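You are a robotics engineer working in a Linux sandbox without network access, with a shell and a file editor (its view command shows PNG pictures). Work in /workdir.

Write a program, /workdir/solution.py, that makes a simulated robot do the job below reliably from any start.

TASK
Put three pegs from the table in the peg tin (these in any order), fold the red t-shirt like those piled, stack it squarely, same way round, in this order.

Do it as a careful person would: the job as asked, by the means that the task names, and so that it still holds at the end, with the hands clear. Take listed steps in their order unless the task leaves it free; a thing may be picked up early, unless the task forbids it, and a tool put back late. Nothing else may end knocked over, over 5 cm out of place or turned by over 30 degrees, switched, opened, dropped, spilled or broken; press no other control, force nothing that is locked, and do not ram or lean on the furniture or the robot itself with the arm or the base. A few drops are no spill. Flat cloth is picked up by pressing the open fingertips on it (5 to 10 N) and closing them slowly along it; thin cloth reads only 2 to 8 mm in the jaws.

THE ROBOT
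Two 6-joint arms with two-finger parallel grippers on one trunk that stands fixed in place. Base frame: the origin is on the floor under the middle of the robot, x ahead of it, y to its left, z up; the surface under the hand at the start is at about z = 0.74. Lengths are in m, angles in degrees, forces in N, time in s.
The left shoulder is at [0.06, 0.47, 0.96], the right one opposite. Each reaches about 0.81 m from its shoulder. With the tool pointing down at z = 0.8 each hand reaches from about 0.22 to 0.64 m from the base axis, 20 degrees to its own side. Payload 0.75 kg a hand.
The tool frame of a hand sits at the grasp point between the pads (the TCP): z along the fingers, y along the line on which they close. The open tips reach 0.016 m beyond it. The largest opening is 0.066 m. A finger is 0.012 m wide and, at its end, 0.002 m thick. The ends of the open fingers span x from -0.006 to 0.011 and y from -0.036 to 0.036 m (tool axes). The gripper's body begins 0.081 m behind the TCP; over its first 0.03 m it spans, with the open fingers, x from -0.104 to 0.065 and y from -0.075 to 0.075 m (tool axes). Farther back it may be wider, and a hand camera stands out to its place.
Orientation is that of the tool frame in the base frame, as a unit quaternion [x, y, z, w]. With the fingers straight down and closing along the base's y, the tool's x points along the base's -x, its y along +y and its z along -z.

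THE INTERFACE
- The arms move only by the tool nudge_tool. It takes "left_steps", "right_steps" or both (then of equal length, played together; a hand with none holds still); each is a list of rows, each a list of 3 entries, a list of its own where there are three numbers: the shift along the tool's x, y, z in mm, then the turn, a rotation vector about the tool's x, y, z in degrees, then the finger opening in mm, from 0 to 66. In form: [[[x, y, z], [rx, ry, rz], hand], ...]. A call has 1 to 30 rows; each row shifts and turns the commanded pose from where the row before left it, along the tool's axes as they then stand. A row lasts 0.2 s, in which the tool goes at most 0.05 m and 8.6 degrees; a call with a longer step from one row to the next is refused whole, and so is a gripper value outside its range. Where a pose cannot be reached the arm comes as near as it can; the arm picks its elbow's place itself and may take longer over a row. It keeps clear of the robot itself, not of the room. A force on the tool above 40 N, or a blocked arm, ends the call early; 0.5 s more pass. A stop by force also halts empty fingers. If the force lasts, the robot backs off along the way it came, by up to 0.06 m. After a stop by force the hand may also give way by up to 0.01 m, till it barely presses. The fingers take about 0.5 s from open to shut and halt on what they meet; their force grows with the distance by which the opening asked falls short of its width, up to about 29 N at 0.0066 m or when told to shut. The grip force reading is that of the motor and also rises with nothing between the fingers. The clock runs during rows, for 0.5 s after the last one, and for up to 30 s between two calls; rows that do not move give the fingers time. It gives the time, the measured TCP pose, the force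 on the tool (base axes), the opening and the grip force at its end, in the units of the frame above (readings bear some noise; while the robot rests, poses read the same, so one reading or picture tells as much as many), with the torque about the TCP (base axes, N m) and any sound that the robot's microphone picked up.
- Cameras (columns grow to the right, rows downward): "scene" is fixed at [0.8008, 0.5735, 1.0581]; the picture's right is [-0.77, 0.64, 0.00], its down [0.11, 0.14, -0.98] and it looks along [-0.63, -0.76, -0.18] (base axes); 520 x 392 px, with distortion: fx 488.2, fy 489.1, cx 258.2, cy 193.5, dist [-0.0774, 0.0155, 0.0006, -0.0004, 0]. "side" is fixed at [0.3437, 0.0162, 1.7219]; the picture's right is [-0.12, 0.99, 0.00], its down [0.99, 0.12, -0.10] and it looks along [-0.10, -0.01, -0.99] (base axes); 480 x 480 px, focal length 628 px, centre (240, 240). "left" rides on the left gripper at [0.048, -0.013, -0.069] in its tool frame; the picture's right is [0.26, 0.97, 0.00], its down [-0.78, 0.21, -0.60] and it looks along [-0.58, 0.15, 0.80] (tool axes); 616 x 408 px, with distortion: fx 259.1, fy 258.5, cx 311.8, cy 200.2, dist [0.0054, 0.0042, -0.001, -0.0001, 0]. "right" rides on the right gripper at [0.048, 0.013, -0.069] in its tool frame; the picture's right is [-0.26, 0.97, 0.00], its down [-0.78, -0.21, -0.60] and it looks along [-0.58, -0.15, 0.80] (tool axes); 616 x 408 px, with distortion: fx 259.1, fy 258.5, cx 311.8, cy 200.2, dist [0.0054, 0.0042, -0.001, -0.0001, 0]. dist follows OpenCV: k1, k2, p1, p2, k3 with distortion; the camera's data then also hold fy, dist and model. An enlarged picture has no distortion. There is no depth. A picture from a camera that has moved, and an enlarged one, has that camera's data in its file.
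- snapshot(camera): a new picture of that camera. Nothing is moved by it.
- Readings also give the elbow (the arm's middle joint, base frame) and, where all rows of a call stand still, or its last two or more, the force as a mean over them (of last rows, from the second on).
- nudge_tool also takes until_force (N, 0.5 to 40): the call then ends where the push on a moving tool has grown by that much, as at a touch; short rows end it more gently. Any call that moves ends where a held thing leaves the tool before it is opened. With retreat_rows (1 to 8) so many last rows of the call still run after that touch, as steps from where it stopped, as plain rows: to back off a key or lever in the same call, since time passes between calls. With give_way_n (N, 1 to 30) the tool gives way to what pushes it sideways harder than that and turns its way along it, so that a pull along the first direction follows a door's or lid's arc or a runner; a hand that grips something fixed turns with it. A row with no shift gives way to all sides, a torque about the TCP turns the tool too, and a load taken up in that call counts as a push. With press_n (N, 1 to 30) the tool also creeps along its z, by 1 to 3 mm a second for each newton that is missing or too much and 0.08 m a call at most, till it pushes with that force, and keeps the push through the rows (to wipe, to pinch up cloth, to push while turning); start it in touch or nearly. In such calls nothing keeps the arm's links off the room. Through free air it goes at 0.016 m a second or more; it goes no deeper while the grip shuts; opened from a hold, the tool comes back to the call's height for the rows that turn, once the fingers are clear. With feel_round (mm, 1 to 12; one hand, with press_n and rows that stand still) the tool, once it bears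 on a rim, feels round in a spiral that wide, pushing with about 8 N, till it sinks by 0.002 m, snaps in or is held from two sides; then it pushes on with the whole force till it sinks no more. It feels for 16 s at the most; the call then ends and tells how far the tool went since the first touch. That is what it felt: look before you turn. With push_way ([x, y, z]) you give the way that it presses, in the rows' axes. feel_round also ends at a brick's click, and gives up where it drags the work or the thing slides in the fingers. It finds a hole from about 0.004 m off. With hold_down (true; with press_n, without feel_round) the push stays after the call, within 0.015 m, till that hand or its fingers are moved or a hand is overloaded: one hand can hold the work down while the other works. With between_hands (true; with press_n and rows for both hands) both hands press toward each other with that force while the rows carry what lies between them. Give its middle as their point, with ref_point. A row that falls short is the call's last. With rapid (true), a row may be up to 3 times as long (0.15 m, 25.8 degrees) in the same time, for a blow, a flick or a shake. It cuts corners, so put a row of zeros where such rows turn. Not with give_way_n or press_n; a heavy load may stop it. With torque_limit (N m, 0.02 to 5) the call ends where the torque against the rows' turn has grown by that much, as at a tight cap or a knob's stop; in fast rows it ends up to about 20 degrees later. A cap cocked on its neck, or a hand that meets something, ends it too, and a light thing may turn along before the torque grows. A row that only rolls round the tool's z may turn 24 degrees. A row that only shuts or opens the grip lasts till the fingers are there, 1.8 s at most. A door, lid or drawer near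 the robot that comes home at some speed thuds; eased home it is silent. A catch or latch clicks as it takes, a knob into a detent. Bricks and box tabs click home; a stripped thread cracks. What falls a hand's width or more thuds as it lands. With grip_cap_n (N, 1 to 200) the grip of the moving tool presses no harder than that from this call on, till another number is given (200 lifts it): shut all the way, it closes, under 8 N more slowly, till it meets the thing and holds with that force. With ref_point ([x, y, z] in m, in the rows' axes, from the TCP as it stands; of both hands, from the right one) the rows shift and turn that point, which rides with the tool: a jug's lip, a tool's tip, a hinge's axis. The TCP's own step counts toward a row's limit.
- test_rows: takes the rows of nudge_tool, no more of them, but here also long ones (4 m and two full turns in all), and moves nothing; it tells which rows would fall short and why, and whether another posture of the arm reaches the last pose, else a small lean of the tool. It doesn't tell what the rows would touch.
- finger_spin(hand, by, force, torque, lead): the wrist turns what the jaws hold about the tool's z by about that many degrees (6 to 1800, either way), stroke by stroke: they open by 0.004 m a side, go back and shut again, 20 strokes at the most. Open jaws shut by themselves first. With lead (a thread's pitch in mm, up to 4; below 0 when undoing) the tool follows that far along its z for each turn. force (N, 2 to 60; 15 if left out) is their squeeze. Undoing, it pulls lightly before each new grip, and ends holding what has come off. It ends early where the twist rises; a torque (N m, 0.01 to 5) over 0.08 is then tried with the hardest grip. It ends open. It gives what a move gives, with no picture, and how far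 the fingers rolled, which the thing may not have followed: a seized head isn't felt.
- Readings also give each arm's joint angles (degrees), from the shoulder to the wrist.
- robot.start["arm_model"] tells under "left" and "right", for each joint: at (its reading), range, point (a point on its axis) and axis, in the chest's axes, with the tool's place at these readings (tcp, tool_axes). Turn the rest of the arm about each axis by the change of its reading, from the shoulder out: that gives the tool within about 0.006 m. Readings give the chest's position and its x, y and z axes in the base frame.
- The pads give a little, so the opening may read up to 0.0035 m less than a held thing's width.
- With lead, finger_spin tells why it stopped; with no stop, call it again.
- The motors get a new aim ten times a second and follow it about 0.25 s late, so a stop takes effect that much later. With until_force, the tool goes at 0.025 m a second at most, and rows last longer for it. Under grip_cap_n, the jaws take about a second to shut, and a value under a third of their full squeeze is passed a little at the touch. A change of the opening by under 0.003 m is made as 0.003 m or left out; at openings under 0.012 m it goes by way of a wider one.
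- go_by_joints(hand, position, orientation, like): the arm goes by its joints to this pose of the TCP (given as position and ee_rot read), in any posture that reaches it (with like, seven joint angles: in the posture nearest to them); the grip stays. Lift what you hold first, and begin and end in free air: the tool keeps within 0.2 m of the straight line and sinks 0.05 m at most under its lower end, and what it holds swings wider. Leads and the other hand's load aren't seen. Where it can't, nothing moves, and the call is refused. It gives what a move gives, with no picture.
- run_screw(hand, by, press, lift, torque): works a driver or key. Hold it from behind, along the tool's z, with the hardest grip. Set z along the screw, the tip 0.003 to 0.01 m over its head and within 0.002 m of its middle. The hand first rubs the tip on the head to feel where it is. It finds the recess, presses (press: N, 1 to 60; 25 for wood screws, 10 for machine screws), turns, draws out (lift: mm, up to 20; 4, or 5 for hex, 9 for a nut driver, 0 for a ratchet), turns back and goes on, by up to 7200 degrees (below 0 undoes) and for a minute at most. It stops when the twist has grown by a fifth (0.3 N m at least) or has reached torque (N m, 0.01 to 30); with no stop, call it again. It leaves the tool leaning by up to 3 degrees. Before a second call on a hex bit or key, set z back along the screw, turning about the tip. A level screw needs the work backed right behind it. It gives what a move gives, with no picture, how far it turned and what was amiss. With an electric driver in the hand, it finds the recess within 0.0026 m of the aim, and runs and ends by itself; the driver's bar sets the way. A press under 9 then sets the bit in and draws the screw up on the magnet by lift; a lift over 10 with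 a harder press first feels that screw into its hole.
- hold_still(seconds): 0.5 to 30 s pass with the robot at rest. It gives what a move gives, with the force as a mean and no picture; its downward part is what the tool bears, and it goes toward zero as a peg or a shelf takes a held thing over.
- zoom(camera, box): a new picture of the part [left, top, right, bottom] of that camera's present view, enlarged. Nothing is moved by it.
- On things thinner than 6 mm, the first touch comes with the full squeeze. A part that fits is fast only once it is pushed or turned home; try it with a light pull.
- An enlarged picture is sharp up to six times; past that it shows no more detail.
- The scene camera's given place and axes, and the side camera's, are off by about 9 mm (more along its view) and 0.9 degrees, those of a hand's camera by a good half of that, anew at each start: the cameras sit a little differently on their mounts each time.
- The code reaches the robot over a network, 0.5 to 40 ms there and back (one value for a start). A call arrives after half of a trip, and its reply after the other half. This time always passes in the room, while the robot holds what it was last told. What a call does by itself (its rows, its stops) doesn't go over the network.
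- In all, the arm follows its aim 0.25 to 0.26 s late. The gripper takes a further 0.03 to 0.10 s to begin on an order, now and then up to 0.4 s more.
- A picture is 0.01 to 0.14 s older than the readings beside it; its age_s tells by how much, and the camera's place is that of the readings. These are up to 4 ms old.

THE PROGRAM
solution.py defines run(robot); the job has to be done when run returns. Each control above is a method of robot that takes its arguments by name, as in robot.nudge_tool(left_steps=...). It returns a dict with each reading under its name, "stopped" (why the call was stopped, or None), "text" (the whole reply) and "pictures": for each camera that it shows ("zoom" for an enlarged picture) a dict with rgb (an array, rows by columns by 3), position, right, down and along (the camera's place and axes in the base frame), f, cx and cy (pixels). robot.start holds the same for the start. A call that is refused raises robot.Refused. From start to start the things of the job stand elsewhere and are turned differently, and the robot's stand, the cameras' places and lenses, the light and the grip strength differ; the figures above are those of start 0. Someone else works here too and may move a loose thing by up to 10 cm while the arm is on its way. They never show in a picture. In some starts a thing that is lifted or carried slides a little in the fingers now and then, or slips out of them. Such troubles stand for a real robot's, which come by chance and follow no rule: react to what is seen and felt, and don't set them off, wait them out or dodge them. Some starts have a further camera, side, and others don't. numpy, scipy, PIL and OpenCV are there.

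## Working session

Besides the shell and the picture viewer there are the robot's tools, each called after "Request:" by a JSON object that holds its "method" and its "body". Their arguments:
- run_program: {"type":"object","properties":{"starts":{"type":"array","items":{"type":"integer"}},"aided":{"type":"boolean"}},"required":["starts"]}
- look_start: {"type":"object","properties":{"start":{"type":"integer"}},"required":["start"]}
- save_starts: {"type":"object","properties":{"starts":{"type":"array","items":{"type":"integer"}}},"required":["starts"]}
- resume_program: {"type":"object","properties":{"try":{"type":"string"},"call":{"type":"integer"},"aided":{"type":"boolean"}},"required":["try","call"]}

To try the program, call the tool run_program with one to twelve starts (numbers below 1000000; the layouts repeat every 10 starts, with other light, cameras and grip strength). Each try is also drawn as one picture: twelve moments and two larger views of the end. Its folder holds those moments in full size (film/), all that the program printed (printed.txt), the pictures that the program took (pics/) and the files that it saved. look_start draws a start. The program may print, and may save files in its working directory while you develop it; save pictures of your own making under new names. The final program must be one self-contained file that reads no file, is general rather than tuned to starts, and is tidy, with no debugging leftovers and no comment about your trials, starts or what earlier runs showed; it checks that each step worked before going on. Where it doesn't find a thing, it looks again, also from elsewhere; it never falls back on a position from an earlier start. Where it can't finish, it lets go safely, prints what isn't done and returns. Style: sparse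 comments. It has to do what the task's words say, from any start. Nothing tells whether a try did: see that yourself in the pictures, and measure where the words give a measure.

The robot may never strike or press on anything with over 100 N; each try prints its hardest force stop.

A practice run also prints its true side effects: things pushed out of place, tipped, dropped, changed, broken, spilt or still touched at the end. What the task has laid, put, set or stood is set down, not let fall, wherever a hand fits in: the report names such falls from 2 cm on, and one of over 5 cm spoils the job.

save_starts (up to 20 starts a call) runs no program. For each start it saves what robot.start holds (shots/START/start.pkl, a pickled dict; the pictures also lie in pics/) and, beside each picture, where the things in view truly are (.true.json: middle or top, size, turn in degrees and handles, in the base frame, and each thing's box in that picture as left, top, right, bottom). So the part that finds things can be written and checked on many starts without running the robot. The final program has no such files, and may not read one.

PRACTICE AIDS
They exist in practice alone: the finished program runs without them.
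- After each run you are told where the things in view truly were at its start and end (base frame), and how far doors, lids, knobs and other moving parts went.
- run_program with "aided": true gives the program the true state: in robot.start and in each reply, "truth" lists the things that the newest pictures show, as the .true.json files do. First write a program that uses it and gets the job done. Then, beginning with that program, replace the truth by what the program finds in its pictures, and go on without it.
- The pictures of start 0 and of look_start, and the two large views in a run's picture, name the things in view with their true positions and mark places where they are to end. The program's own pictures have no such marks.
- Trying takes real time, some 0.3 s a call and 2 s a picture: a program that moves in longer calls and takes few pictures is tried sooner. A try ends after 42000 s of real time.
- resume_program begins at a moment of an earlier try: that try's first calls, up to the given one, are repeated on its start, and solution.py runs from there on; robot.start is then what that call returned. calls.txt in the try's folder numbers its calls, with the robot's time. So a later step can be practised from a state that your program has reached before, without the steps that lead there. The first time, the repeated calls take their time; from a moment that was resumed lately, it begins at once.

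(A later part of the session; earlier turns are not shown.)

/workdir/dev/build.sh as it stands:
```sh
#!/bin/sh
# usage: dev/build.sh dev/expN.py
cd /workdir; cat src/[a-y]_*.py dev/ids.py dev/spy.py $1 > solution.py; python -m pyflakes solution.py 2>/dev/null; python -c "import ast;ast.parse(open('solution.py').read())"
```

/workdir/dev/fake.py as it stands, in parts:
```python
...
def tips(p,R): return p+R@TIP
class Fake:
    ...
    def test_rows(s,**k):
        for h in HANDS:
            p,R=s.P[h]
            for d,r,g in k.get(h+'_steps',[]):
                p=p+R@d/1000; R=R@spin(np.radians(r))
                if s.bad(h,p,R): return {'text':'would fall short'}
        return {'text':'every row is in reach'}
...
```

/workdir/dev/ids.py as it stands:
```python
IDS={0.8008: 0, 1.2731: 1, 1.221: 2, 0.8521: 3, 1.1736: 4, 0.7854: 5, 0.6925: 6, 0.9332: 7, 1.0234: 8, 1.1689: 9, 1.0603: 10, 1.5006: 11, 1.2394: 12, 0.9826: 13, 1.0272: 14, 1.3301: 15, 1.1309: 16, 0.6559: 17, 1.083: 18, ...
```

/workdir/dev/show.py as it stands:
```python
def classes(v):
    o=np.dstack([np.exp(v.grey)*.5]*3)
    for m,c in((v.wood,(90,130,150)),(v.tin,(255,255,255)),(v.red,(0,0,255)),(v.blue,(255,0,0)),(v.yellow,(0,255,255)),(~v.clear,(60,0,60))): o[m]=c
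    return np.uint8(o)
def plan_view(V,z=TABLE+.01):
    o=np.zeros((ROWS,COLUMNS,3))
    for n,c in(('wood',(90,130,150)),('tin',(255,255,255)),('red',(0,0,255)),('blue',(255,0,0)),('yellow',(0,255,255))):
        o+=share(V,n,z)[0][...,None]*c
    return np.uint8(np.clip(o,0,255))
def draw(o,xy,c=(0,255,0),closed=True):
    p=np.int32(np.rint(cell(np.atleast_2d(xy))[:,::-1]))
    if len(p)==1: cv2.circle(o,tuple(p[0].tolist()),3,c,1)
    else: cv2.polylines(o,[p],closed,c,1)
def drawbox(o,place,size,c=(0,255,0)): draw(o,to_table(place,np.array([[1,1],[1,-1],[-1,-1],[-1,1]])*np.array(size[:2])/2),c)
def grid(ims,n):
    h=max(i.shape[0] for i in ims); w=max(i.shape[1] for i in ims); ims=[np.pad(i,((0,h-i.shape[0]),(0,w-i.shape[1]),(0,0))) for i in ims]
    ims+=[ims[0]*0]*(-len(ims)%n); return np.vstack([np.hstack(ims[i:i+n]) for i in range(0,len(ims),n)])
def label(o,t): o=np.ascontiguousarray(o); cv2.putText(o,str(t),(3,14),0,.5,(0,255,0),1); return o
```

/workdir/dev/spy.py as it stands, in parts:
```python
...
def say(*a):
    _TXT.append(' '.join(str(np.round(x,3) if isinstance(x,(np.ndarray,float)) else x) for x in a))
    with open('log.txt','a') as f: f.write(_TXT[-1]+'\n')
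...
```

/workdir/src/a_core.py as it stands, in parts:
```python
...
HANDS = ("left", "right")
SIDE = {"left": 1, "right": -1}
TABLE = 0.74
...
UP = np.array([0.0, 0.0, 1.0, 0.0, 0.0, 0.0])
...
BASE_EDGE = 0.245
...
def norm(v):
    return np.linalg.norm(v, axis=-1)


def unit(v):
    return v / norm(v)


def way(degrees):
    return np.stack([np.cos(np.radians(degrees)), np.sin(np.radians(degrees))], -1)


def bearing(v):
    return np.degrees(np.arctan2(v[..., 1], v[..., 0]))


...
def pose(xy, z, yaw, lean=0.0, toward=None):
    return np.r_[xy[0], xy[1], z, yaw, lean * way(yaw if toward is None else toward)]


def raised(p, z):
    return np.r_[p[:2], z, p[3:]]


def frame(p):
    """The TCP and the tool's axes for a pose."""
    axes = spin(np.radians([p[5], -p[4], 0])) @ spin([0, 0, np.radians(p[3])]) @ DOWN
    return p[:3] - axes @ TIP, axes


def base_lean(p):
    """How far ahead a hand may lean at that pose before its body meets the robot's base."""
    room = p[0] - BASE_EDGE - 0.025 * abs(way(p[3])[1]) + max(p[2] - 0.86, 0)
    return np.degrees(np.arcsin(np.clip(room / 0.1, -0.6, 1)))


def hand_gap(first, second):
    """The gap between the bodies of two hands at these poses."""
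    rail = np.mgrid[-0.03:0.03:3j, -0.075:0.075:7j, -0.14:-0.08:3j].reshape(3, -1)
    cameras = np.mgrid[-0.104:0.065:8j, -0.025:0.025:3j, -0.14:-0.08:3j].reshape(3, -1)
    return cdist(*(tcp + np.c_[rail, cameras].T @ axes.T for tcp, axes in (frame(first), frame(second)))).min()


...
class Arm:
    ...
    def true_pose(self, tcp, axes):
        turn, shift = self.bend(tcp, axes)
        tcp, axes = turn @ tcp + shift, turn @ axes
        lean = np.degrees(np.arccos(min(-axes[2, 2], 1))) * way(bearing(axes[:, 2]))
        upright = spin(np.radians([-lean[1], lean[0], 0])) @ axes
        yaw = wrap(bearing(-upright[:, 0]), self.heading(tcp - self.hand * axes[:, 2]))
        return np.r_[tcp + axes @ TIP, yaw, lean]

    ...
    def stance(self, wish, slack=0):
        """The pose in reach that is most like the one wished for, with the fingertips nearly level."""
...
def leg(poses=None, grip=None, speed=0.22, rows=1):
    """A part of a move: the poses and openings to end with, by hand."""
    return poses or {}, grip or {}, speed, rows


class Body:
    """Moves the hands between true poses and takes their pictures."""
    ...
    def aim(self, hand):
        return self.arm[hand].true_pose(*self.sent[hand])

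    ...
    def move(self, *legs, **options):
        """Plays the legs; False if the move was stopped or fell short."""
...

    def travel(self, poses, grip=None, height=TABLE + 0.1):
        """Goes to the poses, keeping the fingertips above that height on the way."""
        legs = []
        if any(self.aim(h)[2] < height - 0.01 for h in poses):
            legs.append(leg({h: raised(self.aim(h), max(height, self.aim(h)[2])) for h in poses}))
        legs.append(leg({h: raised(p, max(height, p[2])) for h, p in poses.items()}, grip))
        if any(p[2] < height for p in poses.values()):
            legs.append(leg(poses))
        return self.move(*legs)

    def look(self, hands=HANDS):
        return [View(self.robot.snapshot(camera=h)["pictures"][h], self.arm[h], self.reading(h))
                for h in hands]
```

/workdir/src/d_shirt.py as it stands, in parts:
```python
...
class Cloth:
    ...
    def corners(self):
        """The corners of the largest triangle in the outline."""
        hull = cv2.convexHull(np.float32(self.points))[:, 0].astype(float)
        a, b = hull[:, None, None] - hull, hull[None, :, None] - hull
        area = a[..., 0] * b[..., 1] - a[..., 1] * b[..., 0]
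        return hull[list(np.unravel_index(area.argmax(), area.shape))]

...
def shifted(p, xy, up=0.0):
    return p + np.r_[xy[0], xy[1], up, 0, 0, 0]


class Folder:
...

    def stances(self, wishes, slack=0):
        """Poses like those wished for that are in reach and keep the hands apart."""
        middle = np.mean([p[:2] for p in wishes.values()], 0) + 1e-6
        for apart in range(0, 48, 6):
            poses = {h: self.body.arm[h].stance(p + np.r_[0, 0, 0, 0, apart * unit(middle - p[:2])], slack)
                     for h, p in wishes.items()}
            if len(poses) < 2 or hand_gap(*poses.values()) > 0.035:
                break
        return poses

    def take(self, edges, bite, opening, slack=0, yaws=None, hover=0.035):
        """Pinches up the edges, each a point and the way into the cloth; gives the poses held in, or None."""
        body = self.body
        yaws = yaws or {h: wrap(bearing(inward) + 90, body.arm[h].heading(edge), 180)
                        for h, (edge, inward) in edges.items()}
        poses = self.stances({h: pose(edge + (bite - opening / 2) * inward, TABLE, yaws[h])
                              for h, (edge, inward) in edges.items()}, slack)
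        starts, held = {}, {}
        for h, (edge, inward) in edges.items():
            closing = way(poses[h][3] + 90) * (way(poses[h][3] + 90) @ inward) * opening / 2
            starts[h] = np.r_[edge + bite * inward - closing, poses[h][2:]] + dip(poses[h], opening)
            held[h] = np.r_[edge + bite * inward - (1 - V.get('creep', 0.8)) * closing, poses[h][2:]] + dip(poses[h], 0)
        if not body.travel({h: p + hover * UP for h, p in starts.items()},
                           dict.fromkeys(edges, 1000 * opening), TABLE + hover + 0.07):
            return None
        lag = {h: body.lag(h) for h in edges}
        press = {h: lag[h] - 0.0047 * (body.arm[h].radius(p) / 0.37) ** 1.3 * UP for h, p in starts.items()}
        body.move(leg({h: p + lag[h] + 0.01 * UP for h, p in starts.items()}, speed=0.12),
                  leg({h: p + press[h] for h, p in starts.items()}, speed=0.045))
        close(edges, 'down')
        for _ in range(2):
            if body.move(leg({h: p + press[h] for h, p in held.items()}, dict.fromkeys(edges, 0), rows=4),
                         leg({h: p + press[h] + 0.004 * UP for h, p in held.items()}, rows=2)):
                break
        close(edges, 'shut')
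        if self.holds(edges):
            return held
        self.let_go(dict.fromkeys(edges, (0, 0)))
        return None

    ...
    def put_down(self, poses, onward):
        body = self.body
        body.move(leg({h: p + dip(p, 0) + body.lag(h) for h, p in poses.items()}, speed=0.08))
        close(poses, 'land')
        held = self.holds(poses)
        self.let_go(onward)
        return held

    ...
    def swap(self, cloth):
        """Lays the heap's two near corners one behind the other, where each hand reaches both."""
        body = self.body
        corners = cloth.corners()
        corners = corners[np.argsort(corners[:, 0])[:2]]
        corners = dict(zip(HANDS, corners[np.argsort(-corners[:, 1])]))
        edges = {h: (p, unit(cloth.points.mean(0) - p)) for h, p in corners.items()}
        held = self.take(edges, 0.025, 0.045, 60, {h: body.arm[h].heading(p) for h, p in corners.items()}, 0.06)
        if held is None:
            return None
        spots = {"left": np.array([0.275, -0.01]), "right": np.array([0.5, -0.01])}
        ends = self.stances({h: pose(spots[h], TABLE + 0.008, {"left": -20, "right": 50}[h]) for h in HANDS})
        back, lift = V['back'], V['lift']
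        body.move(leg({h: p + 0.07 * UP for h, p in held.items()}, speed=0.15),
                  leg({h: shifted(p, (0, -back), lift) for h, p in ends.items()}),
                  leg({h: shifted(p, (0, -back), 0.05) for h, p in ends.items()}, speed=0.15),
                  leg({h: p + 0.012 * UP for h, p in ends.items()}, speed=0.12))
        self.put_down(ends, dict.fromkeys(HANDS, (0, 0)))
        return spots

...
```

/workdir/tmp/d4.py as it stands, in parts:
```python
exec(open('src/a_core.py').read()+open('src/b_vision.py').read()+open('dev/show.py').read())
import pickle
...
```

```bash
cd /workdir && cat dev/fake.py dev/load.py dev/stages.py; grep -v GAP tmp/f1.txt | cut -c1-200 | tail -60
```

```text
# dry run of solution.py against a kinematic stub with drawn pictures (catches typos and reach problems)
import json,os,importlib.util,time
exec(open('/workdir/dev/load.py').read())
def tips(p,R): return p+R@TIP
class Fake:
    class Refused(Exception): pass
    def __init__(s,k,slip=()):
        s.start=pickle.load(open(f'/workdir/shots/{k}/start.pkl','rb')); s.slip=slip; s.takes=0
        T={(t['name'],tuple(t['centre'])):t for f in sorted(glob.glob(f'/workdir/shots/{k}/pics/*.true.json')) for t in json.load(open(f))['things'] if 'centre' in t}
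        get=lambda n:[np.r_[t['centre'][:2],t.get('yaw',0)] for t in T.values() if t['name']==n]
        s.pegs=get('peg'); s.tin=get('peg tin')[0]; s.pile=get('folded yellow t-shirt')[0]+[0,0,90]
        t=[t for t in T.values() if t['name']=='red t-shirt'][0]; oc=np.array(t['own_corners'])[:,:2]; c=np.array(t['centre'][:2])
        s.cloth=SPOTS[filled(cv2.convexHull(np.float32([oc[1],oc[0]+.35*(oc[0]-c),c+.09*unit(2*c-oc[0]-oc[1]),oc[2]]))[:,0])]; s.cz=TABLE+.004
        s.o=dict(s.start); s.arm={h:Arm(h,s.start) for h in HANDS}; s.held={}; s.g={h:66 for h in HANDS}
        s.P={h:(np.array(s.o[h+'_position']),Rotation.from_quat(s.o[h+'_ee_rot']).as_matrix()) for h in HANDS}
        s.mount={}
        for h in HANDS:
            p=s.start['pictures'][h]; t,R=s.P[h]; s.mount[h]=(R.T@(p['position']-t),R.T@np.array([p['right'],p['down'],p['along']]).T)
        rng=np.random.default_rng(k); s.wood=np.exp(blur(rng.normal(size=(ROWS,COLUMNS)),2)*.6)[...,None]*[170,158,137.]
        s.wood[(SPOTS[...,0]<.18)|(SPOTS[...,1]>.34)]=(60,60,60)
        s.pics=dict(s.start['pictures']); s.start['pictures']=dict(s.pics,**{h:s.snapshot(h)['pictures'][h] for h in HANDS})
    def snapshot(s,camera):
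        if camera not in HANDS: return {'pictures':{camera:s.pics[camera]},'text':'','stopped':None}
        t,R=s.P[camera]; p=dict(s.pics[camera]); C=t+R@s.mount[camera][0]; A=R@s.mount[camera][1]
        K=np.array([[p['f'],0,p['cx']],[0,p['fy'],p['cy']],[0,0,1]]); im=np.full((408,616,3),60,np.float32)
        def put(col,mask,z):
            H=np.array([[0,-CELL,CORNER[0]],[-CELL,0,CORNER[1]],[0,0,z]]); H[:,2]-=C
            mask=mask&(SPOTS@A[:2,2]>C@A[:,2]-z*A[2,2]+.02)
            m=cv2.warpPerspective(np.float32(mask),K@A.T@H,(616,408))[...,None]
            if np.ndim(col)==3: col=cv2.warpPerspective(np.float32(col),K@A.T@H,(616,408))
            im[:]=im*(1-m)+m*col
        box=lambda p,l,w,r=0: box_depth(to_thing(p,SPOTS),l,w,r)
        put(s.wood,np.ones((ROWS,COLUMNS),bool),TABLE); d=box(s.tin,.138,.108,.012)
        put((170,175,175),d>0,TABLE+.004)
        for z in(.008,.016): put((40,90,200),np.any([box(q,.08,.017)>0 for q in s.pegs],0),TABLE+z)
        for z in(.01,.02,.03): put((170,175,175),(d>0)&(d<.008),TABLE+z)
        put((230,235,235),(d>0)&(d<.004),TABLE+.04)
        m=box(s.pile,.229,.189)>0; put((40,90,200),m,TABLE+.012)
        put((200,180,80),m,TABLE+.034); put((160,144,64),m&(abs(norm(SPOTS-to_table(s.pile,[.12,0]))-.05)<.002),TABLE+.04)
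        m=np.zeros((ROWS,COLUMNS),bool); i=np.clip(np.rint(cell(s.cloth)).astype(int),0,[ROWS-1,COLUMNS-1]); m[i[:,0],i[:,1]]=1
        put((190,80,80),grow(grow(m,2),-2),s.cz)
        real=s.pics[camera]['rgb']; f=largest(grow(real.mean(2)<70,-4)&(np.arange(616)<300))|largest(grow(real.mean(2)<70,-4)&(np.arange(616)>320)); f[:110]=0; im[f]=30
        p.update(rgb=np.uint8(im.clip(0,255)),position=C.tolist(),right=A[:,0].tolist(),down=A[:,1].tolist(),along=A[:,2].tolist(),dist=[0.]*5)
        return {'pictures':{camera:p},'text':'','stopped':None}
    def bad(s,h,p,R):
        a=s.arm[h]; return not a.reaches(a.true_pose(p,R),-.002) or (lambda q:q[4]>base_lean(q)+4)(a.true_pose(p,R))
    def test_rows(s,**k):
        for h in HANDS:
            p,R=s.P[h]
            for d,r,g in k.get(h+'_steps',[]):
                p=p+R@d/1000; R=R@spin(np.radians(r))
                if s.bad(h,p,R): return {'text':'would fall short'}
        return {'text':'every row is in reach'}
    def hold_still(s,seconds): return s.o
    def nudge_tool(s,**k):
        hs=[h for h in HANDS if h+'_steps' in k]; n=len(k[hs[0]+'_steps']); assert 0<n<=30; text=''; m=3 if k.get('rapid') else 1
        for i in range(n):
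            for h in hs:
                d,r,g=k[h+'_steps'][i]; p,R=s.P[h]
                assert norm(d)<=50*m and norm(r)<=8.6*m and 0<=g<=66,(d,r,g)
                p=p+R@d/1000; R=R@spin(np.radians(r))
                if s.bad(h,p,R): text='out of reach'; print('  REACH',h,s.arm[h].true_pose(p,R).round(3)); continue
                s.P[h]=p,R; t=tips(p,R); yaw=s.arm[h].true_pose(p,R)[3]; H=s.held.get(h)
                if t[2]<TABLE+.03 and g>60 and box_depth(to_thing(s.pile,t[:2]),.229,.189)>-.0095:
                    if getattr(s,'push',None) is None: s.push=(h,to_thing([*t[:2],yaw],s.pile[:2]+(box_depth(to_thing(s.pile,t[:2]),.229,.189)+.009)*way(wrap(s.pile[2],bearing(s.pile[:2]-t[:2]),90))),s.pile[2]-yaw,to_thing(s.pile,s.cloth))
                    s.pile=np.r_[to_table([*t[:2],yaw],s.push[1]),yaw+s.push[2]]
                    if s.cz>TABLE+.04: s.cloth=to_table(s.pile,s.push[3])
                    s.last=t
                elif getattr(s,'push',None) and s.push[0]==h and t[2]>TABLE+.03: s.push=None
                if g==0 and s.g[h]>0:
                    for j,q in enumerate(s.pegs):
                        if norm(q[:2]-t[:2])<.015 and t[2]<TABLE+.02: s.held[h]=dict(kind='peg',j=j,yaw=yaw-q[2],w=.0147)
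                    if h not in s.held and abs(box_depth(to_thing(s.tin,t[:2]),.138,.108))<.012 and t[2]<TABLE+.04: s.held[h]=dict(kind='tin',off=s.tin[:2]-t[:2],w=.002)
                    if h not in s.held and norm(s.cloth-t[:2]).min()<.015 and t[2]<s.cz+.02:
                        s.takes+=1
                        if s.takes not in s.slip: s.held[h]=dict(kind='cloth',at=t[:2],top=0,w=.003,yaw=yaw,two=len(hs)==2)
                elif H and g>0:
                    del s.held[h]
                    if H['kind']=='peg': s.pegs[H['j']]=np.r_[t[:2],yaw-H['yaw']]
                    if H['kind']=='tin': s.tin[:2]=t[:2]+H['off']
                    if H['kind']=='cloth':
                        mv=t[:2]-H['at']; o=tips(*s.P[HANDS[h=='left']]); mid=(t+o)/2; two=H['two']
                        if t[1]<-.08 and mid[1]<-.12 and two:
                            s.cloth=to_table(s.pile,lattice(.225,.185,.002)); s.cz=TABLE+.055
                        elif H['top']>1.11:
                            if h=='left':
                                far=mid[0]>.45; sh=abs(t[1]-o[1])<.2815 or abs(t[1]-o[1])>.287
                                s.cloth=SPOTS[filled(to_table([mid[0]-.388,mid[1],182] if far else [mid[0]-.048,mid[1],178] if sh else [mid[0]+.388,mid[1],-2],SHIRT))]
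                        elif two and abs(t[0]-o[0])>.15:
                            s.cloth=SPOTS[filled(np.array([[.265,-.02],[.51,-.02],[.45,.22],[.32,.22]]))]
                        elif norm(mv)>.02:
                            e=(s.cloth-(t[:2]+H['at'])/2)@unit(mv); f=(e<0)&(norm(s.cloth-H['at'])<.2); s.cloth[f]-=2*e[f,None]*unit(mv)
                elif H and H['kind']=='cloth': H['top']=max(H['top'],t[2])
                s.g[h]=g
            if text: break
            gap=hand_gap(*[s.arm[h].true_pose(*s.P[h]) for h in HANDS])
            if gap<.028: print('  GAP',round(gap,3),*[s.arm[h].true_pose(*s.P[h]).round(2) for h in HANDS])
        o=dict(s.o,text=text,stopped=None,t=round(s.o['t']+.5+.2*n,1),pictures={})
        for h in HANDS:
            p,R=s.P[h]; o[h+'_position']=(p+[0,0,max(TABLE-tips(p,R)[2],0)]).tolist(); o[h+'_ee_rot']=Rotation.from_matrix(R).as_quat().tolist()
            o[h+'_gripper_width']=max(s.g[h]/1000,s.held.get(h,{}).get('w',0))
        s.o=o; return o
for k in sys.argv[1].split(','):
    os.system(f'rm -rf /workdir/runs/fake{k}; mkdir /workdir/runs/fake{k}'); os.chdir(f'/workdir/runs/fake{k}')
    sp=importlib.util.spec_from_file_location('s','/workdir/solution.py'); m=importlib.util.module_from_spec(sp); sp.loader.exec_module(m)
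    r=Fake(int(k),[int(x) for x in sys.argv[2:]]); t0=time.time(); m.run(r)
    q=to_thing(r.pile,r.cloth); print(k,'sim',r.o['t'],'real',round(time.time()-t0),'cloth',q.min(0).round(3),q.max(0).round(3),'pegs in',sum(box_depth(to_thing(r.tin,p[:2]),.13,.1)>0 for p in r.pegs))
import pickle,glob,sys
exec(''.join(open(f).read() for f in sorted(glob.glob('/workdir/src/[a-y]_*.py'))))
exec(open('/workdir/dev/show.py').read())
def load(d):
    L=pickle.load(open(f'/workdir/runs/{d}/log.pkl','rb')); last={}
    for e in L:
        last.update({k:v for k,v in e.items() if k.startswith(('left_','right_')) or k=='t'})
        for k,v in last.items(): e.setdefault(k,v)
    return L
def rgb_of(p): return cv2.imdecode(p['jpg'],1) if p.get('rgb') is None else p['rgb']
def views_of(L,es):
    arms={h:Arm(h,L[0]) for h in HANDS}; out=[]
    for e in es:
        for h in HANDS:
            if h in e['pictures']:
                if 'offsets' in e: arms[h].offsets=e['offsets'][h]
                p=dict(e['pictures'][h]); p['rgb']=rgb_of(p)
                v=View(p,arms[h],(np.array(e[h+'_position']),Rotation.from_quat(e[h+'_ee_rot']).as_matrix())); v.rgb=cv2.undistort(p['rgb'],v.lens,np.array(p.get('dist',[0.]*5))); v.e=e; v.hand=h; out.append(v)
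    return out
def save(name,img): cv2.imwrite('/workdir/tmp/'+name,np.ascontiguousarray(np.uint8(np.clip(img,0,255))[...,::-1]))
def plan_rgb(V,z):
    acc=np.zeros((ROWS,COLUMNS,3)); w=np.zeros((ROWS,COLUMNS))
    for v in V:
        s=v.shows(v.clear,z)*((v.place[2]-z)/norm(np.dstack([SPOTS-v.place[:2],np.full((ROWS,COLUMNS),v.place[2]-z)])))**8
        acc+=v.flat(v.rgb,z)*s[...,None]; w+=s
    return acc/(w[...,None]+1e-9)
def tagged(L,tag): return views_of(L,[e for e in L if e.get('tag')==tag])
def cut(o,x0=.74,x1=.2,y0=.3,y1=-.3):
    a,b=cell([x0,y0]).astype(int),cell([x1,y1]).astype(int); return np.uint8(o[a[0]:b[0],a[1]:b[1]].clip(0,255))
def peeked(L,tag,cam,k=-1):
    es=[e for e in L if e.get('tag')==tag and cam in e['pictures']]
    return rgb_of(es[k]['pictures'][cam]) if es else np.zeros((300,300,3),np.uint8)
def redcrop(im,size=260,pad=30):
    r=im.astype(float); m=(r[...,0]>1.45*r[...,1])&(r[...,2]>.85*r[...,1])&(r[...,0]>60)
    if m.sum()<50: return cv2.resize(im,(size,size))
    y,x=np.nonzero(largest(grow(m,4))); h=max(np.ptp(y),np.ptp(x))/2+pad; c=((x.min()+x.max())/2,(y.min()+y.max())/2)
    return cv2.resize(cv2.getRectSubPix(im,(int(2*h),int(2*h)),c),(size,size),interpolation=cv2.INTER_CUBIC)
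exec(open('/workdir/dev/load.py').read())
run,starts,tags=sys.argv[1],sys.argv[2].split(','),sys.argv[3].split(','); ims=[]
for s in starts:
    L=load(f'{run}_start{s}')
    for tag in tags:
        V=tagged(L,tag)
        if not V: ims.append(np.zeros((270,270,3),np.uint8)); continue
        if tag.startswith('stacked'):
            t=[t for e in L for t in e.get('truth') or [] if 'yellow' in t['name']][-1]; c=t['centre']
            o=np.uint8(plan_rgb(V[-1:],.80)); drawbox(o,np.r_[c[:2],t['yaw']+90],(.229,.189)); o=cv2.resize(cut(o,c[0]+.18,c[0]-.18,c[1]+.18,c[1]-.18),(270,270))
        else: o=cut(plan_rgb(V,.746),y0=.28,y1=-.26)
        ims.append(label(o,f'{s} {tag}'))
save('a.png',grid(ims,int(sys.argv[4]) if len(sys.argv)>4 else len(tags)))
  REACH left [  0.255  -0.142   0.853 -82.306  -1.104 -24.449]
  REACH left [  0.255  -0.142   0.853 -82.306  -1.104 -24.449]
4 sim 353.5 real 61 cloth [-0.113 -0.093] [0.113 0.093] pegs in 3
  REACH left [  0.254  -0.131   0.853 -84.289  -1.903 -24.413]
  REACH left [  0.254  -0.131   0.853 -84.289  -1.903 -24.413]
3 sim 347.5 real 63 cloth [-0.113 -0.093] [0.113 0.093] pegs in 2
```

```bash
cd /workdir && grep -v '^     ' runs/fake3/log.txt | cut -c1-220 | head -70; grep GAP tmp/f1.txt | awk '{print $2}' | sort -n | uniq -c | head -30
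```

```text
{'back': 0, 'lift': 0.07, 'seq': 'B3', 'shoulder': 0.135, 'hemdrag': 0.015, 'apex': 0.9, 'over': 0, 'sweep': 0.012, 'bite': 0.015, 'opening': 0.028, 'creep': 0.8, 'up': 0.018, 'y': 2, 'drag': 0.025, 'foldbite': 0.028}
#1 survey<experiment rows 2 t 0.9 real 0  
#4 survey<experiment rows 4 t 2.2 real 1  
#7 survey<experiment rows 9 t 4.5 real 1  
#10 survey<experiment rows 8 t 6.6 real 2  
#13 survey<experiment rows 14 t 9.9 real 2  
#16 survey<experiment rows 9 t 12.2 real 3  
pile [ 0.421 -0.393 -4.899] 0.233 0.191 0.782 tin [ 4.410e-01 -5.600e-02  6.893e+01] pegs [ 0.259 -0.169 37.875] [ 0.325 -0.149 93.13 ] [ 0.31  -0.234 17.094]
#19 look_from<seek_tin rows 6 t 13.9 real 19  
#23 pick_peg<stow_pegs rows 6 t 15.6 real 20  
#25 pick_peg<stow_pegs rows 5 t 17.1 real 20  
#26 pick_peg<stow_pegs rows 8 t 19.2 real 20  
#27 place_peg<stow_pegs rows 3 t 20.3 real 20  
#29 place_peg<stow_pegs rows 6 t 22.0 real 20  
#30 place_peg<stow_pegs rows 5 t 23.5 real 20  
#31 place_peg<stow_pegs rows 6 t 25.2 real 20  
#33 pick_peg<stow_pegs rows 5 t 26.7 real 21  
#35 pick_peg<stow_pegs rows 5 t 28.2 real 21  
#36 pick_peg<stow_pegs rows 8 t 30.3 real 21  
#37 place_peg<stow_pegs rows 2 t 31.2 real 21  
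#39 place_peg<stow_pegs rows 5 t 32.7 real 21  
#40 place_peg<stow_pegs rows 5 t 34.2 real 21  
#41 place_peg<stow_pegs rows 6 t 35.9 real 21  
#43 pick_peg<stow_pegs rows 10 t 38.4 real 21  
#45 pick_peg<stow_pegs rows 5 t 39.9 real 22  
#46 pick_peg<stow_pegs rows 7 t 41.8 real 22  
#47 place_peg<stow_pegs rows 2 t 42.7 real 22  
#49 place_peg<stow_pegs rows 10 t 45.2 real 22  
#50 place_peg<stow_pegs rows 5 t 46.7 real 22  
#51 place_peg<stow_pegs rows 6 t 48.4 real 22  
#52 look_from<seek_tin rows 6 t 50.1 real 22  
#55 look_from<seek_pegs rows 10 t 52.6 real 23  
stowed True
#58 look_from<seek_tin rows 10 t 55.1 real 23  
#61 slide_tin<park_tin rows 6 t 56.8 real 24  
#63 slide_tin<park_tin rows 5 t 58.3 real 24  
#64 slide_tin<park_tin rows 5 t 59.8 real 24  
#65 slide_tin<park_tin rows 17 t 63.7 real 24  
#66 slide_tin<park_tin rows 5 t 65.2 real 24  
#67 look_from<seek_tin rows 8 t 67.3 real 24  
#70 look_from<see rows 9 t 69.6 real 25  
#73 look_from<see rows 4 t 70.9 real 25  
#76 look_from<see_heap rows 11 t 73.6 real 26  
#79 look_from<see_heap rows 7 t 75.5 real 26  
#84 take<swap rows 9 t 77.8 real 27  
#85 take<swap rows 6 t 79.5 real 27  
#88 take<swap rows 6 t 81.2 real 27  
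#91 swap<experiment rows 14 t 84.5 real 28  
#92 put_down<swap rows 1 t 85.2 real 28  
#95 let_go<put_down rows 6 t 86.9 real 28  
#98 look_from<see rows 8 t 89.0 real 29  
#101 look_from<see rows 4 t 90.3 real 29  
SWAPPED {'left': (array([ 0.5084, -0.0192]), array([-0.57357644,  0.81915204])), 'right': (array([ 0.2656, -0.0192]), array([0.57357644, 0.81915204]))}
#106 take<take_swapped rows 13 t 93.4 real 30  
#107 take<take_swapped rows 5 t 94.9 real 30  
#110 take<take_swapped rows 6 t 96.6 real 30  
#113 take_swapped<experiment rows 8 t 98.7 real 31  
#114 lay<experiment rows 16 t 102.4 real 31  
#117 lay<experiment rows 16 t 106.1 real 31  
#118 put_down<lay rows 2 t 107.0 real 31  
#121 let_go<put_down rows 6 t 108.7 real 31  
lay True
#124 look_from<see rows 6 t 110.4 real 32  
#127 look_from<see rows 4 t 111.7 real 32  
LOCATE [ 0.664  0.02  -1.969] [ 0.664  0.02  -2.215] [ 0.664  0.02  -1.969] [ 0.664  0.02  -2.057] len 0.4 band 1.0 all 1.0 False
#132 take<spread_by_shoulders rows 12 t 114.6 real 33  
#133 take<spread_by_shoulders rows 5 t 116.1 real 33  
#136 take<spread_by_shoulders rows 6 t 117.8 real 34  
#139 spread_by_shoulders<experiment rows 2 t 118.7 real 34  
#140 lay<spread_by_shoulders rows 13 t 121.8 real 34  
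      1 0.004
      1 0.005
      1 0.006
      2 0.007
      2 0.008
      3 0.009
      1 0.01
      1 0.011
      4 0.012
      1 0.015
      8 0.016
     11 0.017
      1 0.019
      4 0.02
      2 0.021
      1 0.024
      2 0.025
      1 0.028
```

```bash
cd /workdir && cat > dev/exp12.py <<'EOF'
V={}
def experiment(spy,S):
    body=Body(spy.r); r=spy.r
    def short(poses):
        rows={}
        for h,ps in poses.items():
            was,axes=body.sent[h]; rows[h+'_steps']=[]
            for p in ps:
                tcp,new=frame(p); rows[h+'_steps'].append([(1000*(tcp-was)@axes).tolist(),np.degrees(Rotation.from_matrix(axes.T@new).as_rotvec()).tolist(),g]); was,axes=tcp,new
        return r.test_rows(**rows)['text']
    g=22
    body.move(leg({'left':pose((.3,.3),1.0,0),'right':pose((.3,-.45),1.0,0)}))
    for z in (.745,.77,.80,.82,.86):
      for yaw,lean in ((-84,26),(-60,26),(-45,26)):
        xs=np.arange(.30,.149,-.01)
        t=short({'left':[pose((.35,0),.95,yaw,lean,-73)]+[pose((x,-.14),z,yaw,lean,-73) for x in xs]})
        say('L',z,yaw,t[:230].replace('\n',' '))
    for z in (.745,.77,.80,.82,.86):
      for yaw in (-82,0,98):
        t=short({'right':[pose((.35,-.3),.95,yaw,0)]+[pose((x,-.29),z,yaw,0) for x in xs]})
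        say('R',z,yaw,t[:230].replace('\n',' '))
    for yl,yr in ((0,0),(-45,45),(-90,90),(90,-90),(-90,-90)):
        ds=np.arange(.30,.099,-.01)
        P={h:[pose((.35,SIDE[h]*.2),.9,y)]+[pose((.35,SIDE[h]*d/2),.8,y) for d in ds] for h,y in zip(HANDS,(yl,yr))}
        say('G',yl,yr,short(P)[:300].replace('\n',' '),np.round([hand_gap(a,b) for a,b in zip(*P.values())],3).tolist())
EOF
dev/build.sh dev/exp12.py
```

```text
(no output)
```

Request:
{"method": "run_program", "body": {"starts": [0], "aided": true}}

```text
start 0: the program ran to its end; ended at 3 s after 36 calls; force stops 0; side effects: none; picture: runs/011_start0/film.png
truly, at the start (base frame, m): peg middle [0.299, -0.151, 0.748], turned 75.0 degrees; peg tin top [0.486, -0.113, 0.744], turned 148.0 degrees; peg middle [0.39, -0.256, 0.748], turned -13.0 degrees; peg middle [0.368, -0.158, 0.748], turned -94.0 degrees; red t-shirt middle [0.431, 0.148, 0.773], its own corners (two of the hem, then the upper outer ends) [[0.406, 0.057, 0.742], [0.33, 0.216, 0.745], [0.404, 0.212, 0.741], [0.44, 0.129, 0.741]], the middle of its top edge [0.426, 0.215, 0.742], 18% lying open; peg jaw middle [0.288, -0.153, 0.748], turned to -0.0 degrees (shut 0.0, open 17.0); peg jaw middle [0.379, -0.153, 0.748], turned to -0.0 degrees (shut 0.0, open 17.0); peg jaw middle [0.387, -0.245, 0.748], turned to -0.0 degrees (shut 0.0, open 17.0); peg tin middle [0.486, -0.113, 0.76], turned 148.0 degrees; folded yellow t-shirt middle [0.38, -0.444, 0.771], turned -89.0 degrees; folded blue t-shirt middle [0.38, -0.453, 0.75], turned -92.0 degrees
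truly, at the end (base frame, m): peg middle [0.299, -0.151, 0.748], turned 75.0 degrees; peg tin top [0.486, -0.113, 0.744], turned 148.0 degrees; peg middle [0.39, -0.256, 0.748], turned -13.0 degrees; peg middle [0.368, -0.158, 0.748], turned -94.0 degrees; red t-shirt middle [0.431, 0.148, 0.773], its own corners (two of the hem, then the upper outer ends) [[0.406, 0.057, 0.742], [0.33, 0.216, 0.745], [0.404, 0.212, 0.741], [0.44, 0.129, 0.741]], the middle of its top edge [0.426, 0.215, 0.742], 18% lying open; folded yellow t-shirt middle [0.38, -0.444, 0.771], turned -89.0 degrees; folded blue t-shirt middle [0.38, -0.453, 0.75], turned -92.0 degrees; peg jaw middle [0.387, -0.245, 0.748], turned to -0.0 degrees (shut 0.0, open 17.0); peg jaw middle [0.288, -0.153, 0.748], turned to -0.0 degrees (shut 0.0, open 17.0); peg jaw middle [0.379, -0.153, 0.748], turned to -0.0 degrees (shut 0.0, open 17.0)
truly, parts that move: peg jaw turns from 0 (shut) to 17 (open) degrees: -0 at the start, -0 to -0 on the way, -0 at the end; peg jaw turns from 0 (shut) to 17 (open) degrees: -0 at the start, -0 to -0 on the way, -0 at the end; peg jaw turns from 0 (shut) to 17 (open) degrees: -0 at the start, -0 to -0 on the way, -0 at the end
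```

```bash
cd /workdir; grep -v '^#\|^    ' runs/011_start0/log.txt | cut -c1-420
```

```text
L 0.745 -84 left hand would fall short: row 7, 8, 9, 10, 11, 12, 13, 14, 15, 16, 17 (row 7: the arm would meet the robot's body; short by 0.012 m and 0.0 degrees; no clear posture reaches the last pose from here)
L 0.745 -60 left hand would fall short: row 8, 9, 10, 11, 12, 13, 14, 15, 16, 17 (row 8: the arm would meet the robot's body; short by 0.008 m and 0.0 degrees; no clear posture reaches the last pose from here)
L 0.745 -45 left hand would fall short: row 8, 9, 10, 11, 12, 13, 14, 15, 16, 17 (row 8: the arm would meet the robot's body; short by 0.005 m and 0.0 degrees; no clear posture reaches the last pose from here)
L 0.77 -84 left hand would fall short: row 8, 9, 10, 11, 12, 13, 14, 15, 16, 17 (row 8: the arm would meet the robot's body; short by 0.006 m and 0.0 degrees; no clear posture reaches the last pose from here)
L 0.77 -60 left hand would fall short: row 8, 9, 10, 11, 12, 13, 14, 15, 16, 17 (row 8: the arm would meet the robot's body; short by 0.006 m and 0.0 degrees; no clear posture reaches the last pose from here)
L 0.77 -45 left hand would fall short: row 9, 10, 11, 12, 13, 14, 15, 16, 17 (row 9: the arm would meet the robot's body; short by 0.004 m and 0.0 degrees; no clear posture reaches the last pose from here)
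L 0.8 -84 left hand would fall short: row 10, 11, 12, 13, 14, 15, 16, 17 (row 10: the arm would meet the robot's body; short by 0.01 m and 0.0 degrees; no clear posture reaches the last pose from here)
L 0.8 -60 left hand would fall short: row 10, 11, 12, 13, 14, 15, 16, 17 (row 10: the arm would meet the robot's body; short by 0.004 m and 0.0 degrees; no clear posture reaches the last pose from here)
L 0.8 -45 left hand would fall short: row 11, 12, 13, 14, 15, 16, 17 (row 11: the arm would meet the robot's body; short by 0.005 m and 0.0 degrees; no clear posture reaches the last pose from here)
L 0.82 -84 left hand would fall short: row 11, 12, 13, 14, 15, 16, 17 (row 11: the arm would meet the robot's body; short by 0.005 m and 0.0 degrees; no clear posture reaches the last pose from here; it does with the tool turned by [-22.0, 1
L 0.82 -60 left hand would fall short: row 12, 13, 14, 15, 16, 17 (row 12: the arm would meet the robot's body; short by 0.01 m and 0.0 degrees; no clear posture reaches the last pose from here)
L 0.82 -45 left hand would fall short: row 17 (row 17: the arm would meet the robot's body; short by 0.009 m and 0.0 degrees; no clear posture reaches the last pose from here)
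L 0.86 -84 every row is in reach
L 0.86 -60 every row is in reach
L 0.86 -45 every row is in reach
R 0.745 -82 right hand would fall short: row 9, 10, 11, 12, 13, 14, 15, 16, 17 (row 9: the arm would meet the robot's body; short by 0.007 m and 0.0 degrees; no clear posture reaches the last pose from here)
R 0.745 0 right hand would fall short: row 10, 11, 12, 13, 14, 15, 16, 17 (row 10: the arm would meet the robot's body; short by 0.006 m and 0.0 degrees; no clear posture reaches the last pose from here)
R 0.745 98 right hand would fall short: row 9, 10, 11, 12, 13, 14, 15, 16, 17 (row 9: the arm would meet the robot's body; short by 0.008 m and 0.0 degrees; no clear posture reaches the last pose from here)
R 0.77 -82 right hand would fall short: row 9, 10, 11, 12, 13, 14, 15, 16, 17 (row 9: the arm would meet the robot's body; short by 0.006 m and 0.0 degrees; no clear posture reaches the last pose from here)
R 0.77 0 right hand would fall short: row 13, 14, 15, 16, 17 (row 13: the arm would meet the robot's body; short by 0.009 m and 0.0 degrees; no clear posture reaches the last pose from here)
R 0.77 98 right hand would fall short: row 9, 10, 11, 12, 13, 14, 15, 16, 17 (row 9: the arm would meet the robot's body; short by 0.006 m and 0.0 degrees; no clear posture reaches the last pose from here)
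R 0.8 -82 right hand would fall short: row 10, 11, 12, 13, 14, 15, 16, 17 (row 10: the arm would meet the robot's body; short by 0.004 m and 0.0 degrees; no clear posture reaches the last pose from here)
R 0.8 0 right hand would fall short: row 14, 15, 16, 17 (row 14: the arm would meet the robot's body; short by 0.008 m and 0.0 degrees; no clear posture reaches the last pose from here)
R 0.8 98 right hand would fall short: row 10, 11, 12, 13, 14, 15, 16, 17 (row 10: the arm would meet the robot's body; short by 0.004 m and 0.0 degrees; no clear posture reaches the last pose from here)
R 0.82 -82 right hand would fall short: row 11, 12, 13, 14, 15, 16, 17 (row 11: the arm would meet the robot's body; short by 0.005 m and 0.0 degrees; no clear posture reaches the last pose from here)
R 0.82 0 right hand would fall short: row 14, 15, 16, 17 (row 14: the arm would meet the robot's body; short by 0.004 m and 0.0 degrees; no clear posture reaches the last pose from here)
R 0.82 98 right hand would fall short: row 11, 12, 13, 14, 15, 16, 17 (row 11: the arm would meet the robot's body; short by 0.005 m and 0.0 degrees; no clear posture reaches the last pose from here)
R 0.86 -82 every row is in reach
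R 0.86 0 every row is in reach
R 0.86 98 every row is in reach
G 0 0 every row is in reach [0.25, 0.15, 0.14, 0.13, 0.12, 0.11, 0.1, 0.09, 0.08, 0.07, 0.06, 0.05, 0.04, 0.03, 0.02, 0.01, 0.0, 0.01, 0.005, 0.005, 0.01, 0.0]
G -45 45 every row is in reach [0.215, 0.115, 0.105, 0.095, 0.085, 0.075, 0.065, 0.055, 0.045, 0.035, 0.025, 0.015, 0.005, 0.005, 0.015, 0.009, 0.0, 0.01, 0.013, 0.003, 0.001, 0.009]
G -90 90 every row is in reach [0.188, 0.088, 0.078, 0.068, 0.058, 0.048, 0.038, 0.028, 0.018, 0.008, 0.002, 0.012, 0.002, 0.008, 0.006, 0.004, 0.01, 0.0, 0.008, 0.005, 0.002, 0.008]
G 90 -90 every row is in reach [0.274, 0.174, 0.164, 0.154, 0.144, 0.134, 0.124, 0.114, 0.104, 0.094, 0.084, 0.074, 0.064, 0.054, 0.044, 0.034, 0.024, 0.014, 0.004, 0.006, 0.008, 0.002]
G -90 -90 every row is in reach [0.231, 0.131, 0.121, 0.111, 0.101, 0.091, 0.081, 0.071, 0.061, 0.051, 0.041, 0.031, 0.021, 0.011, 0.001, 0.009, 0.005, 0.005, 0.004, 0.001, 0.0, 0.003]
```

```bash
cd /workdir && python - <<'EOF'
import re
p='src/a_core.py'; s=open(p).read()
s=s.replace("room = p[0] - BASE_EDGE - 0.025 * abs(way(p[3])[1]) + max(p[2] - 0.86, 0)","room = p[0] - BASE_EDGE - 0.015 * abs(way(p[3])[1]) + 0.35 * max(p[2] - 0.75, 0) + max(p[2] - 0.87, 0)")
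old=s[s.index("    def travel(self"):s.index("    def look(self, hands")]
new='''    def detour(self, starts, goals):
        """Poses to go by where the hands would else pass too near each other, or None."""
        pairs = np.linspace([starts[h] for h in HANDS], [goals[h] for h in HANDS], 9)[1:-1]
        left, right = min(pairs, key=lambda pair: hand_gap(*pair))
        if hand_gap(left, right) > 0.04:
            return None
        for gap in np.arange(0.015, 0.1, 0.015):
            apart = np.r_[gap * unit((left - right)[:2]), 0, 0, 0, 0]
            if hand_gap(left + apart, right - apart) > 0.06:
                break
        return {"left": left + apart, "right": right - apart}

    def travel(self, poses, grip=None, height=TABLE + 0.1):
        """Goes to the poses, keeping the fingertips above that height on the way."""
        starts = {h: raised(self.aim(h), max(height * (h in poses), self.aim(h)[2])) for h in HANDS}
        goals = {h: raised(p, max(height, p[2])) for h, p in poses.items()}
        legs = []
        if any(self.aim(h)[2] < height - 0.01 for h in poses):
            legs.append(leg({h: starts[h] for h in poses}))
        via = self.detour(starts, {**starts, **goals})
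        if via:
            legs.append(leg(via))
        legs.append(leg({**starts, **goals} if via else goals, grip))
        if any(p[2] < height for p in poses.values()):
            legs.append(leg(poses))
        return self.move(*legs)

'''
s=s.replace(old,new); open(p,'w').write(s)

p='src/d_shirt.py'; s=open(p).read()
old=s[s.index("    def stances(self"):s.index("    def take(self")]
new='''    def stances(self, wishes, slack=0):
        """Poses like those wished for that are in reach and keep the hands apart."""
        arms = self.body.arm
        poses = {h: arms[h].stance(p, slack) for h, p in wishes.items()}
        if len(poses) < 2 or hand_gap(*poses.values()) > 0.04:
            return poses
        inward = unit((wishes["right"] - wishes["left"])[:2])
        choices = [[arms[h].stance(p + np.r_[0, 0, 0, turn, SIDE[h] * apart * inward])
                    for turn in range(-slack, slack + 1, 10) for apart in (0, 9, 18, 30)] for h, p in wishes.items()]
        choices = [[(0.4 * abs(q[3] - p[3]) + norm(q[4:]) + 1.5 * abs(q[4:] @ way(q[3] + 90)), q) for q in options]
                   for options, p in zip(choices, wishes.values())]
        pairs = sorted(((a + b, p, q) for a, p in choices[0] for b, q in choices[1]), key=lambda pair: pair[0])
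        _, *best = next((pair for pair in pairs if hand_gap(*pair[1:]) > 0.04), pairs[-1])
        return dict(zip(wishes, best))

'''
s=s.replace(old,new)
old=s[s.index("        held = self.take(edges, 0.025, 0.045, 60"):s.index("        self.put_down(ends, dict.fromkeys(HANDS, (0, 0)))")]
new='''        yaw = bearing(corners["right"] - corners["left"]) + 90
        held = self.take(edges, 0.025, 0.045, 40, dict.fromkeys(HANDS, yaw), 0.06)
        if held is None:
            return None
        spots = {"left": np.array([0.275, -0.01]), "right": np.array([0.505, -0.01])}
        ends = self.stances({h: pose(spots[h], TABLE + 0.008, held[h][3] + 80 - yaw) for h in HANDS}, 30)
        back, lift = V['back'], V['lift']
        halfway = {h: (held[h] + ends[h]) / 2 for h in HANDS}
        across = (halfway["left"] - halfway["right"])[:2]
        wider = (0.23 - norm(across)) / 2 * unit(across)
        body.move(leg({h: p + 0.07 * UP for h, p in held.items()}, speed=0.15),
                  leg({h: shifted(p, SIDE[h] * wider, lift) for h, p in halfway.items()}),
                  leg({h: shifted(p, (0, -back), lift) for h, p in ends.items()}),
                  leg({h: shifted(p, (0, -back), 0.05) for h, p in ends.items()}, speed=0.15),
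                  leg({h: p + 0.012 * UP for h, p in ends.items()}, speed=0.12))
'''
s=s.replace(old,new); open(p,'w').write(s)
p='dev/fake.py'; s=open(p).read()
s=s.replace("if gap<.028: print('  GAP',round(gap,3),*[s.arm[h].true_pose(*s.P[h]).round(2) for h in HANDS])","if gap<min(.03,worst[0]): worst=(round(gap,3),i,n,*[s.arm[h].true_pose(*s.P[h]).round(2).tolist() for h in HANDS])")
s=s.replace("assert 0<n<=30; text=''","assert 0<n<=30; worst=(1,); text=''")
s=s.replace("        o=dict(s.o,text=text","        if worst[0]<1: print('  GAP',m_who(),*worst)\n        o=dict(s.o,text=text")
s=s.replace("print('  REACH',h,s.arm[h].true_pose(p,R).round(3))","print('  REACH',m_who(),h,s.arm[h].true_pose(p,R).round(3).tolist())")
s=s.replace("def tips(p,R)","import traceback\ndef m_who(): return '<'.join([f.name for f in traceback.extract_stack()[::-1] if f.name not in('m_who','nudge_tool','call','move','travel','experiment','run','<module>')][:3])\ndef tips(p,R)")
s=s.replace("if H['kind']=='tin': s.tin[:2]=t[:2]+H['off']","if H['kind']=='tin':\n                        for q in s.pegs: q[:2]+=(t[:2]+H['off']-s.tin[:2])*(norm(q[:2]-s.tin[:2])<.06)\n                        s.tin[:2]=t[:2]+H['off']")
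open(p,'w').write(s)
EOF
dev/build.sh dev/exp11.py
(python dev/fake.py 0,1,2,3,4,5 > tmp/f0.txt 2>&1 &  python dev/fake.py 6,7,8,9,10,11 > tmp/f1.txt 2>&1; wait); cat tmp/f0.txt tmp/f1.txt | cut -c1-200
```

```text
  GAP take<swap 0.017 5 6 [0.35, 0.2, 0.74, 19.73, -0.0, 0.0] [0.4, 0.05, 0.74, 19.73, 7.86, 5.36]
  GAP swap 0.017 2 18 [0.35, 0.2, 0.81, 19.73, -0.0, 0.0] [0.4, 0.05, 0.81, 19.73, 7.86, 5.36]
0 sim 310.4 real 54 cloth [-0.113 -0.093] [0.113 0.093] pegs in 3
  GAP take<swap 0.012 5 6 [0.34, 0.21, 0.74, -17.7, 0.0, -0.0] [0.29, 0.06, 0.74, -17.7, 0.0, 0.0]
  GAP swap 0.009 4 22 [0.32, 0.19, 0.83, -3.75, 0.0, -0.0] [0.34, 0.04, 0.83, -3.75, 0.45, 2.53]
1 sim 330.8 real 56 cloth [-0.113 -0.093] [0.113 0.093] pegs in 3
  GAP take<swap 0.012 5 6 [0.34, 0.21, 0.74, -6.99, -0.0, 0.0] [0.32, 0.05, 0.74, -6.98, -0.01, -0.01]
  GAP swap 0.011 1 21 [0.34, 0.21, 0.79, -6.99, -0.0, 0.0] [0.32, 0.05, 0.79, -6.98, -0.01, -0.01]
  GAP lay<spread_by_shoulders 0.009 8 23 [0.41, 0.13, 0.94, -70.01, -0.0, 0.0] [0.41, -0.09, 0.94, 70.0, -0.01, -0.0]
  GAP lay<spread_by_shoulders 0.009 16 17 [0.28, 0.13, 0.76, -70.01, -0.0, 0.0] [0.28, -0.09, 0.76, 70.0, -0.01, -0.01]
  GAP put_down<lay<spread_by_shoulders 0.009 1 2 [0.28, 0.13, 0.75, -70.01, -0.0, 0.0] [0.28, -0.09, 0.75, 70.0, -0.01, -0.01]
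  GAP let_go<put_down<lay 0.009 1 6 [0.28, 0.13, 0.75, -70.01, -0.0, 0.0] [0.28, -0.09, 0.75, 70.0, -0.01, -0.01]
2 sim 321.2 real 60 cloth [-0.113 -0.093] [0.113 0.093] pegs in 3
3 sim 348.6 real 66 cloth [-0.113 -0.093] [0.113 0.093] pegs in 3
4 sim 354.2 real 64 cloth [-0.113 -0.093] [0.113 0.093] pegs in 3
5 sim 281.0 real 56 cloth [-0.113 -0.093] [0.113 0.093] pegs in 3
  GAP take<swap 0.011 3 6 [0.29, 0.17, 0.74, 5.83, -0.0, 0.0] [0.31, 0.01, 0.73, 5.83, -0.0, -0.0]
  GAP swap 0.011 0 21 [0.29, 0.17, 0.76, 5.83, -0.0, 0.0] [0.31, 0.01, 0.76, 5.83, -0.0, -0.0]
6 sim 317.2 real 55 cloth [-0.113 -0.093] [0.113 0.093] pegs in 3
  GAP take<swap 0.015 3 6 [0.21, 0.2, 0.74, 16.42, -31.65, -9.33] [0.26, 0.04, 0.73, 16.42, -0.0, 0.0]
  GAP swap 0.013 2 19 [0.21, 0.2, 0.81, 16.42, -31.65, -9.33] [0.26, 0.04, 0.81, 16.42, -0.0, 0.0]
7 sim 313.0 real 54 cloth [-0.113 -0.093] [0.113 0.093] pegs in 3
8 sim 334.0 real 62 cloth [-0.113 -0.093] [0.113 0.093] pegs in 3
  GAP take<swap 0.023 3 6 [0.27, 0.29, 0.74, 19.34, -2.83, -0.99] [0.32, 0.14, 0.73, 29.34, 20.65, 15.81]
  GAP swap 0.022 2 16 [0.27, 0.29, 0.81, 19.34, -2.83, -0.99] [0.32, 0.14, 0.81, 29.34, 19.87, 13.97]
9 sim 320.6 real 62 cloth [-0.113 -0.093] [0.113 0.093] pegs in 3
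  GAP take<swap 0.017 5 6 [0.35, 0.2, 0.74, 19.73, 0.0, 0.0] [0.4, 0.05, 0.74, 19.73, 7.85, 5.36]
  GAP swap 0.017 2 20 [0.35, 0.2, 0.81, 19.73, 0.0, 0.0] [0.4, 0.05, 0.81, 19.73, 7.85, 5.36]
10 sim 285.0 real 55 cloth [-0.113 -0.093] [0.113 0.093] pegs in 3
11 sim 312.4 real 58 cloth [-0.113 -0.093] [0.113 0.093] pegs in 3
```

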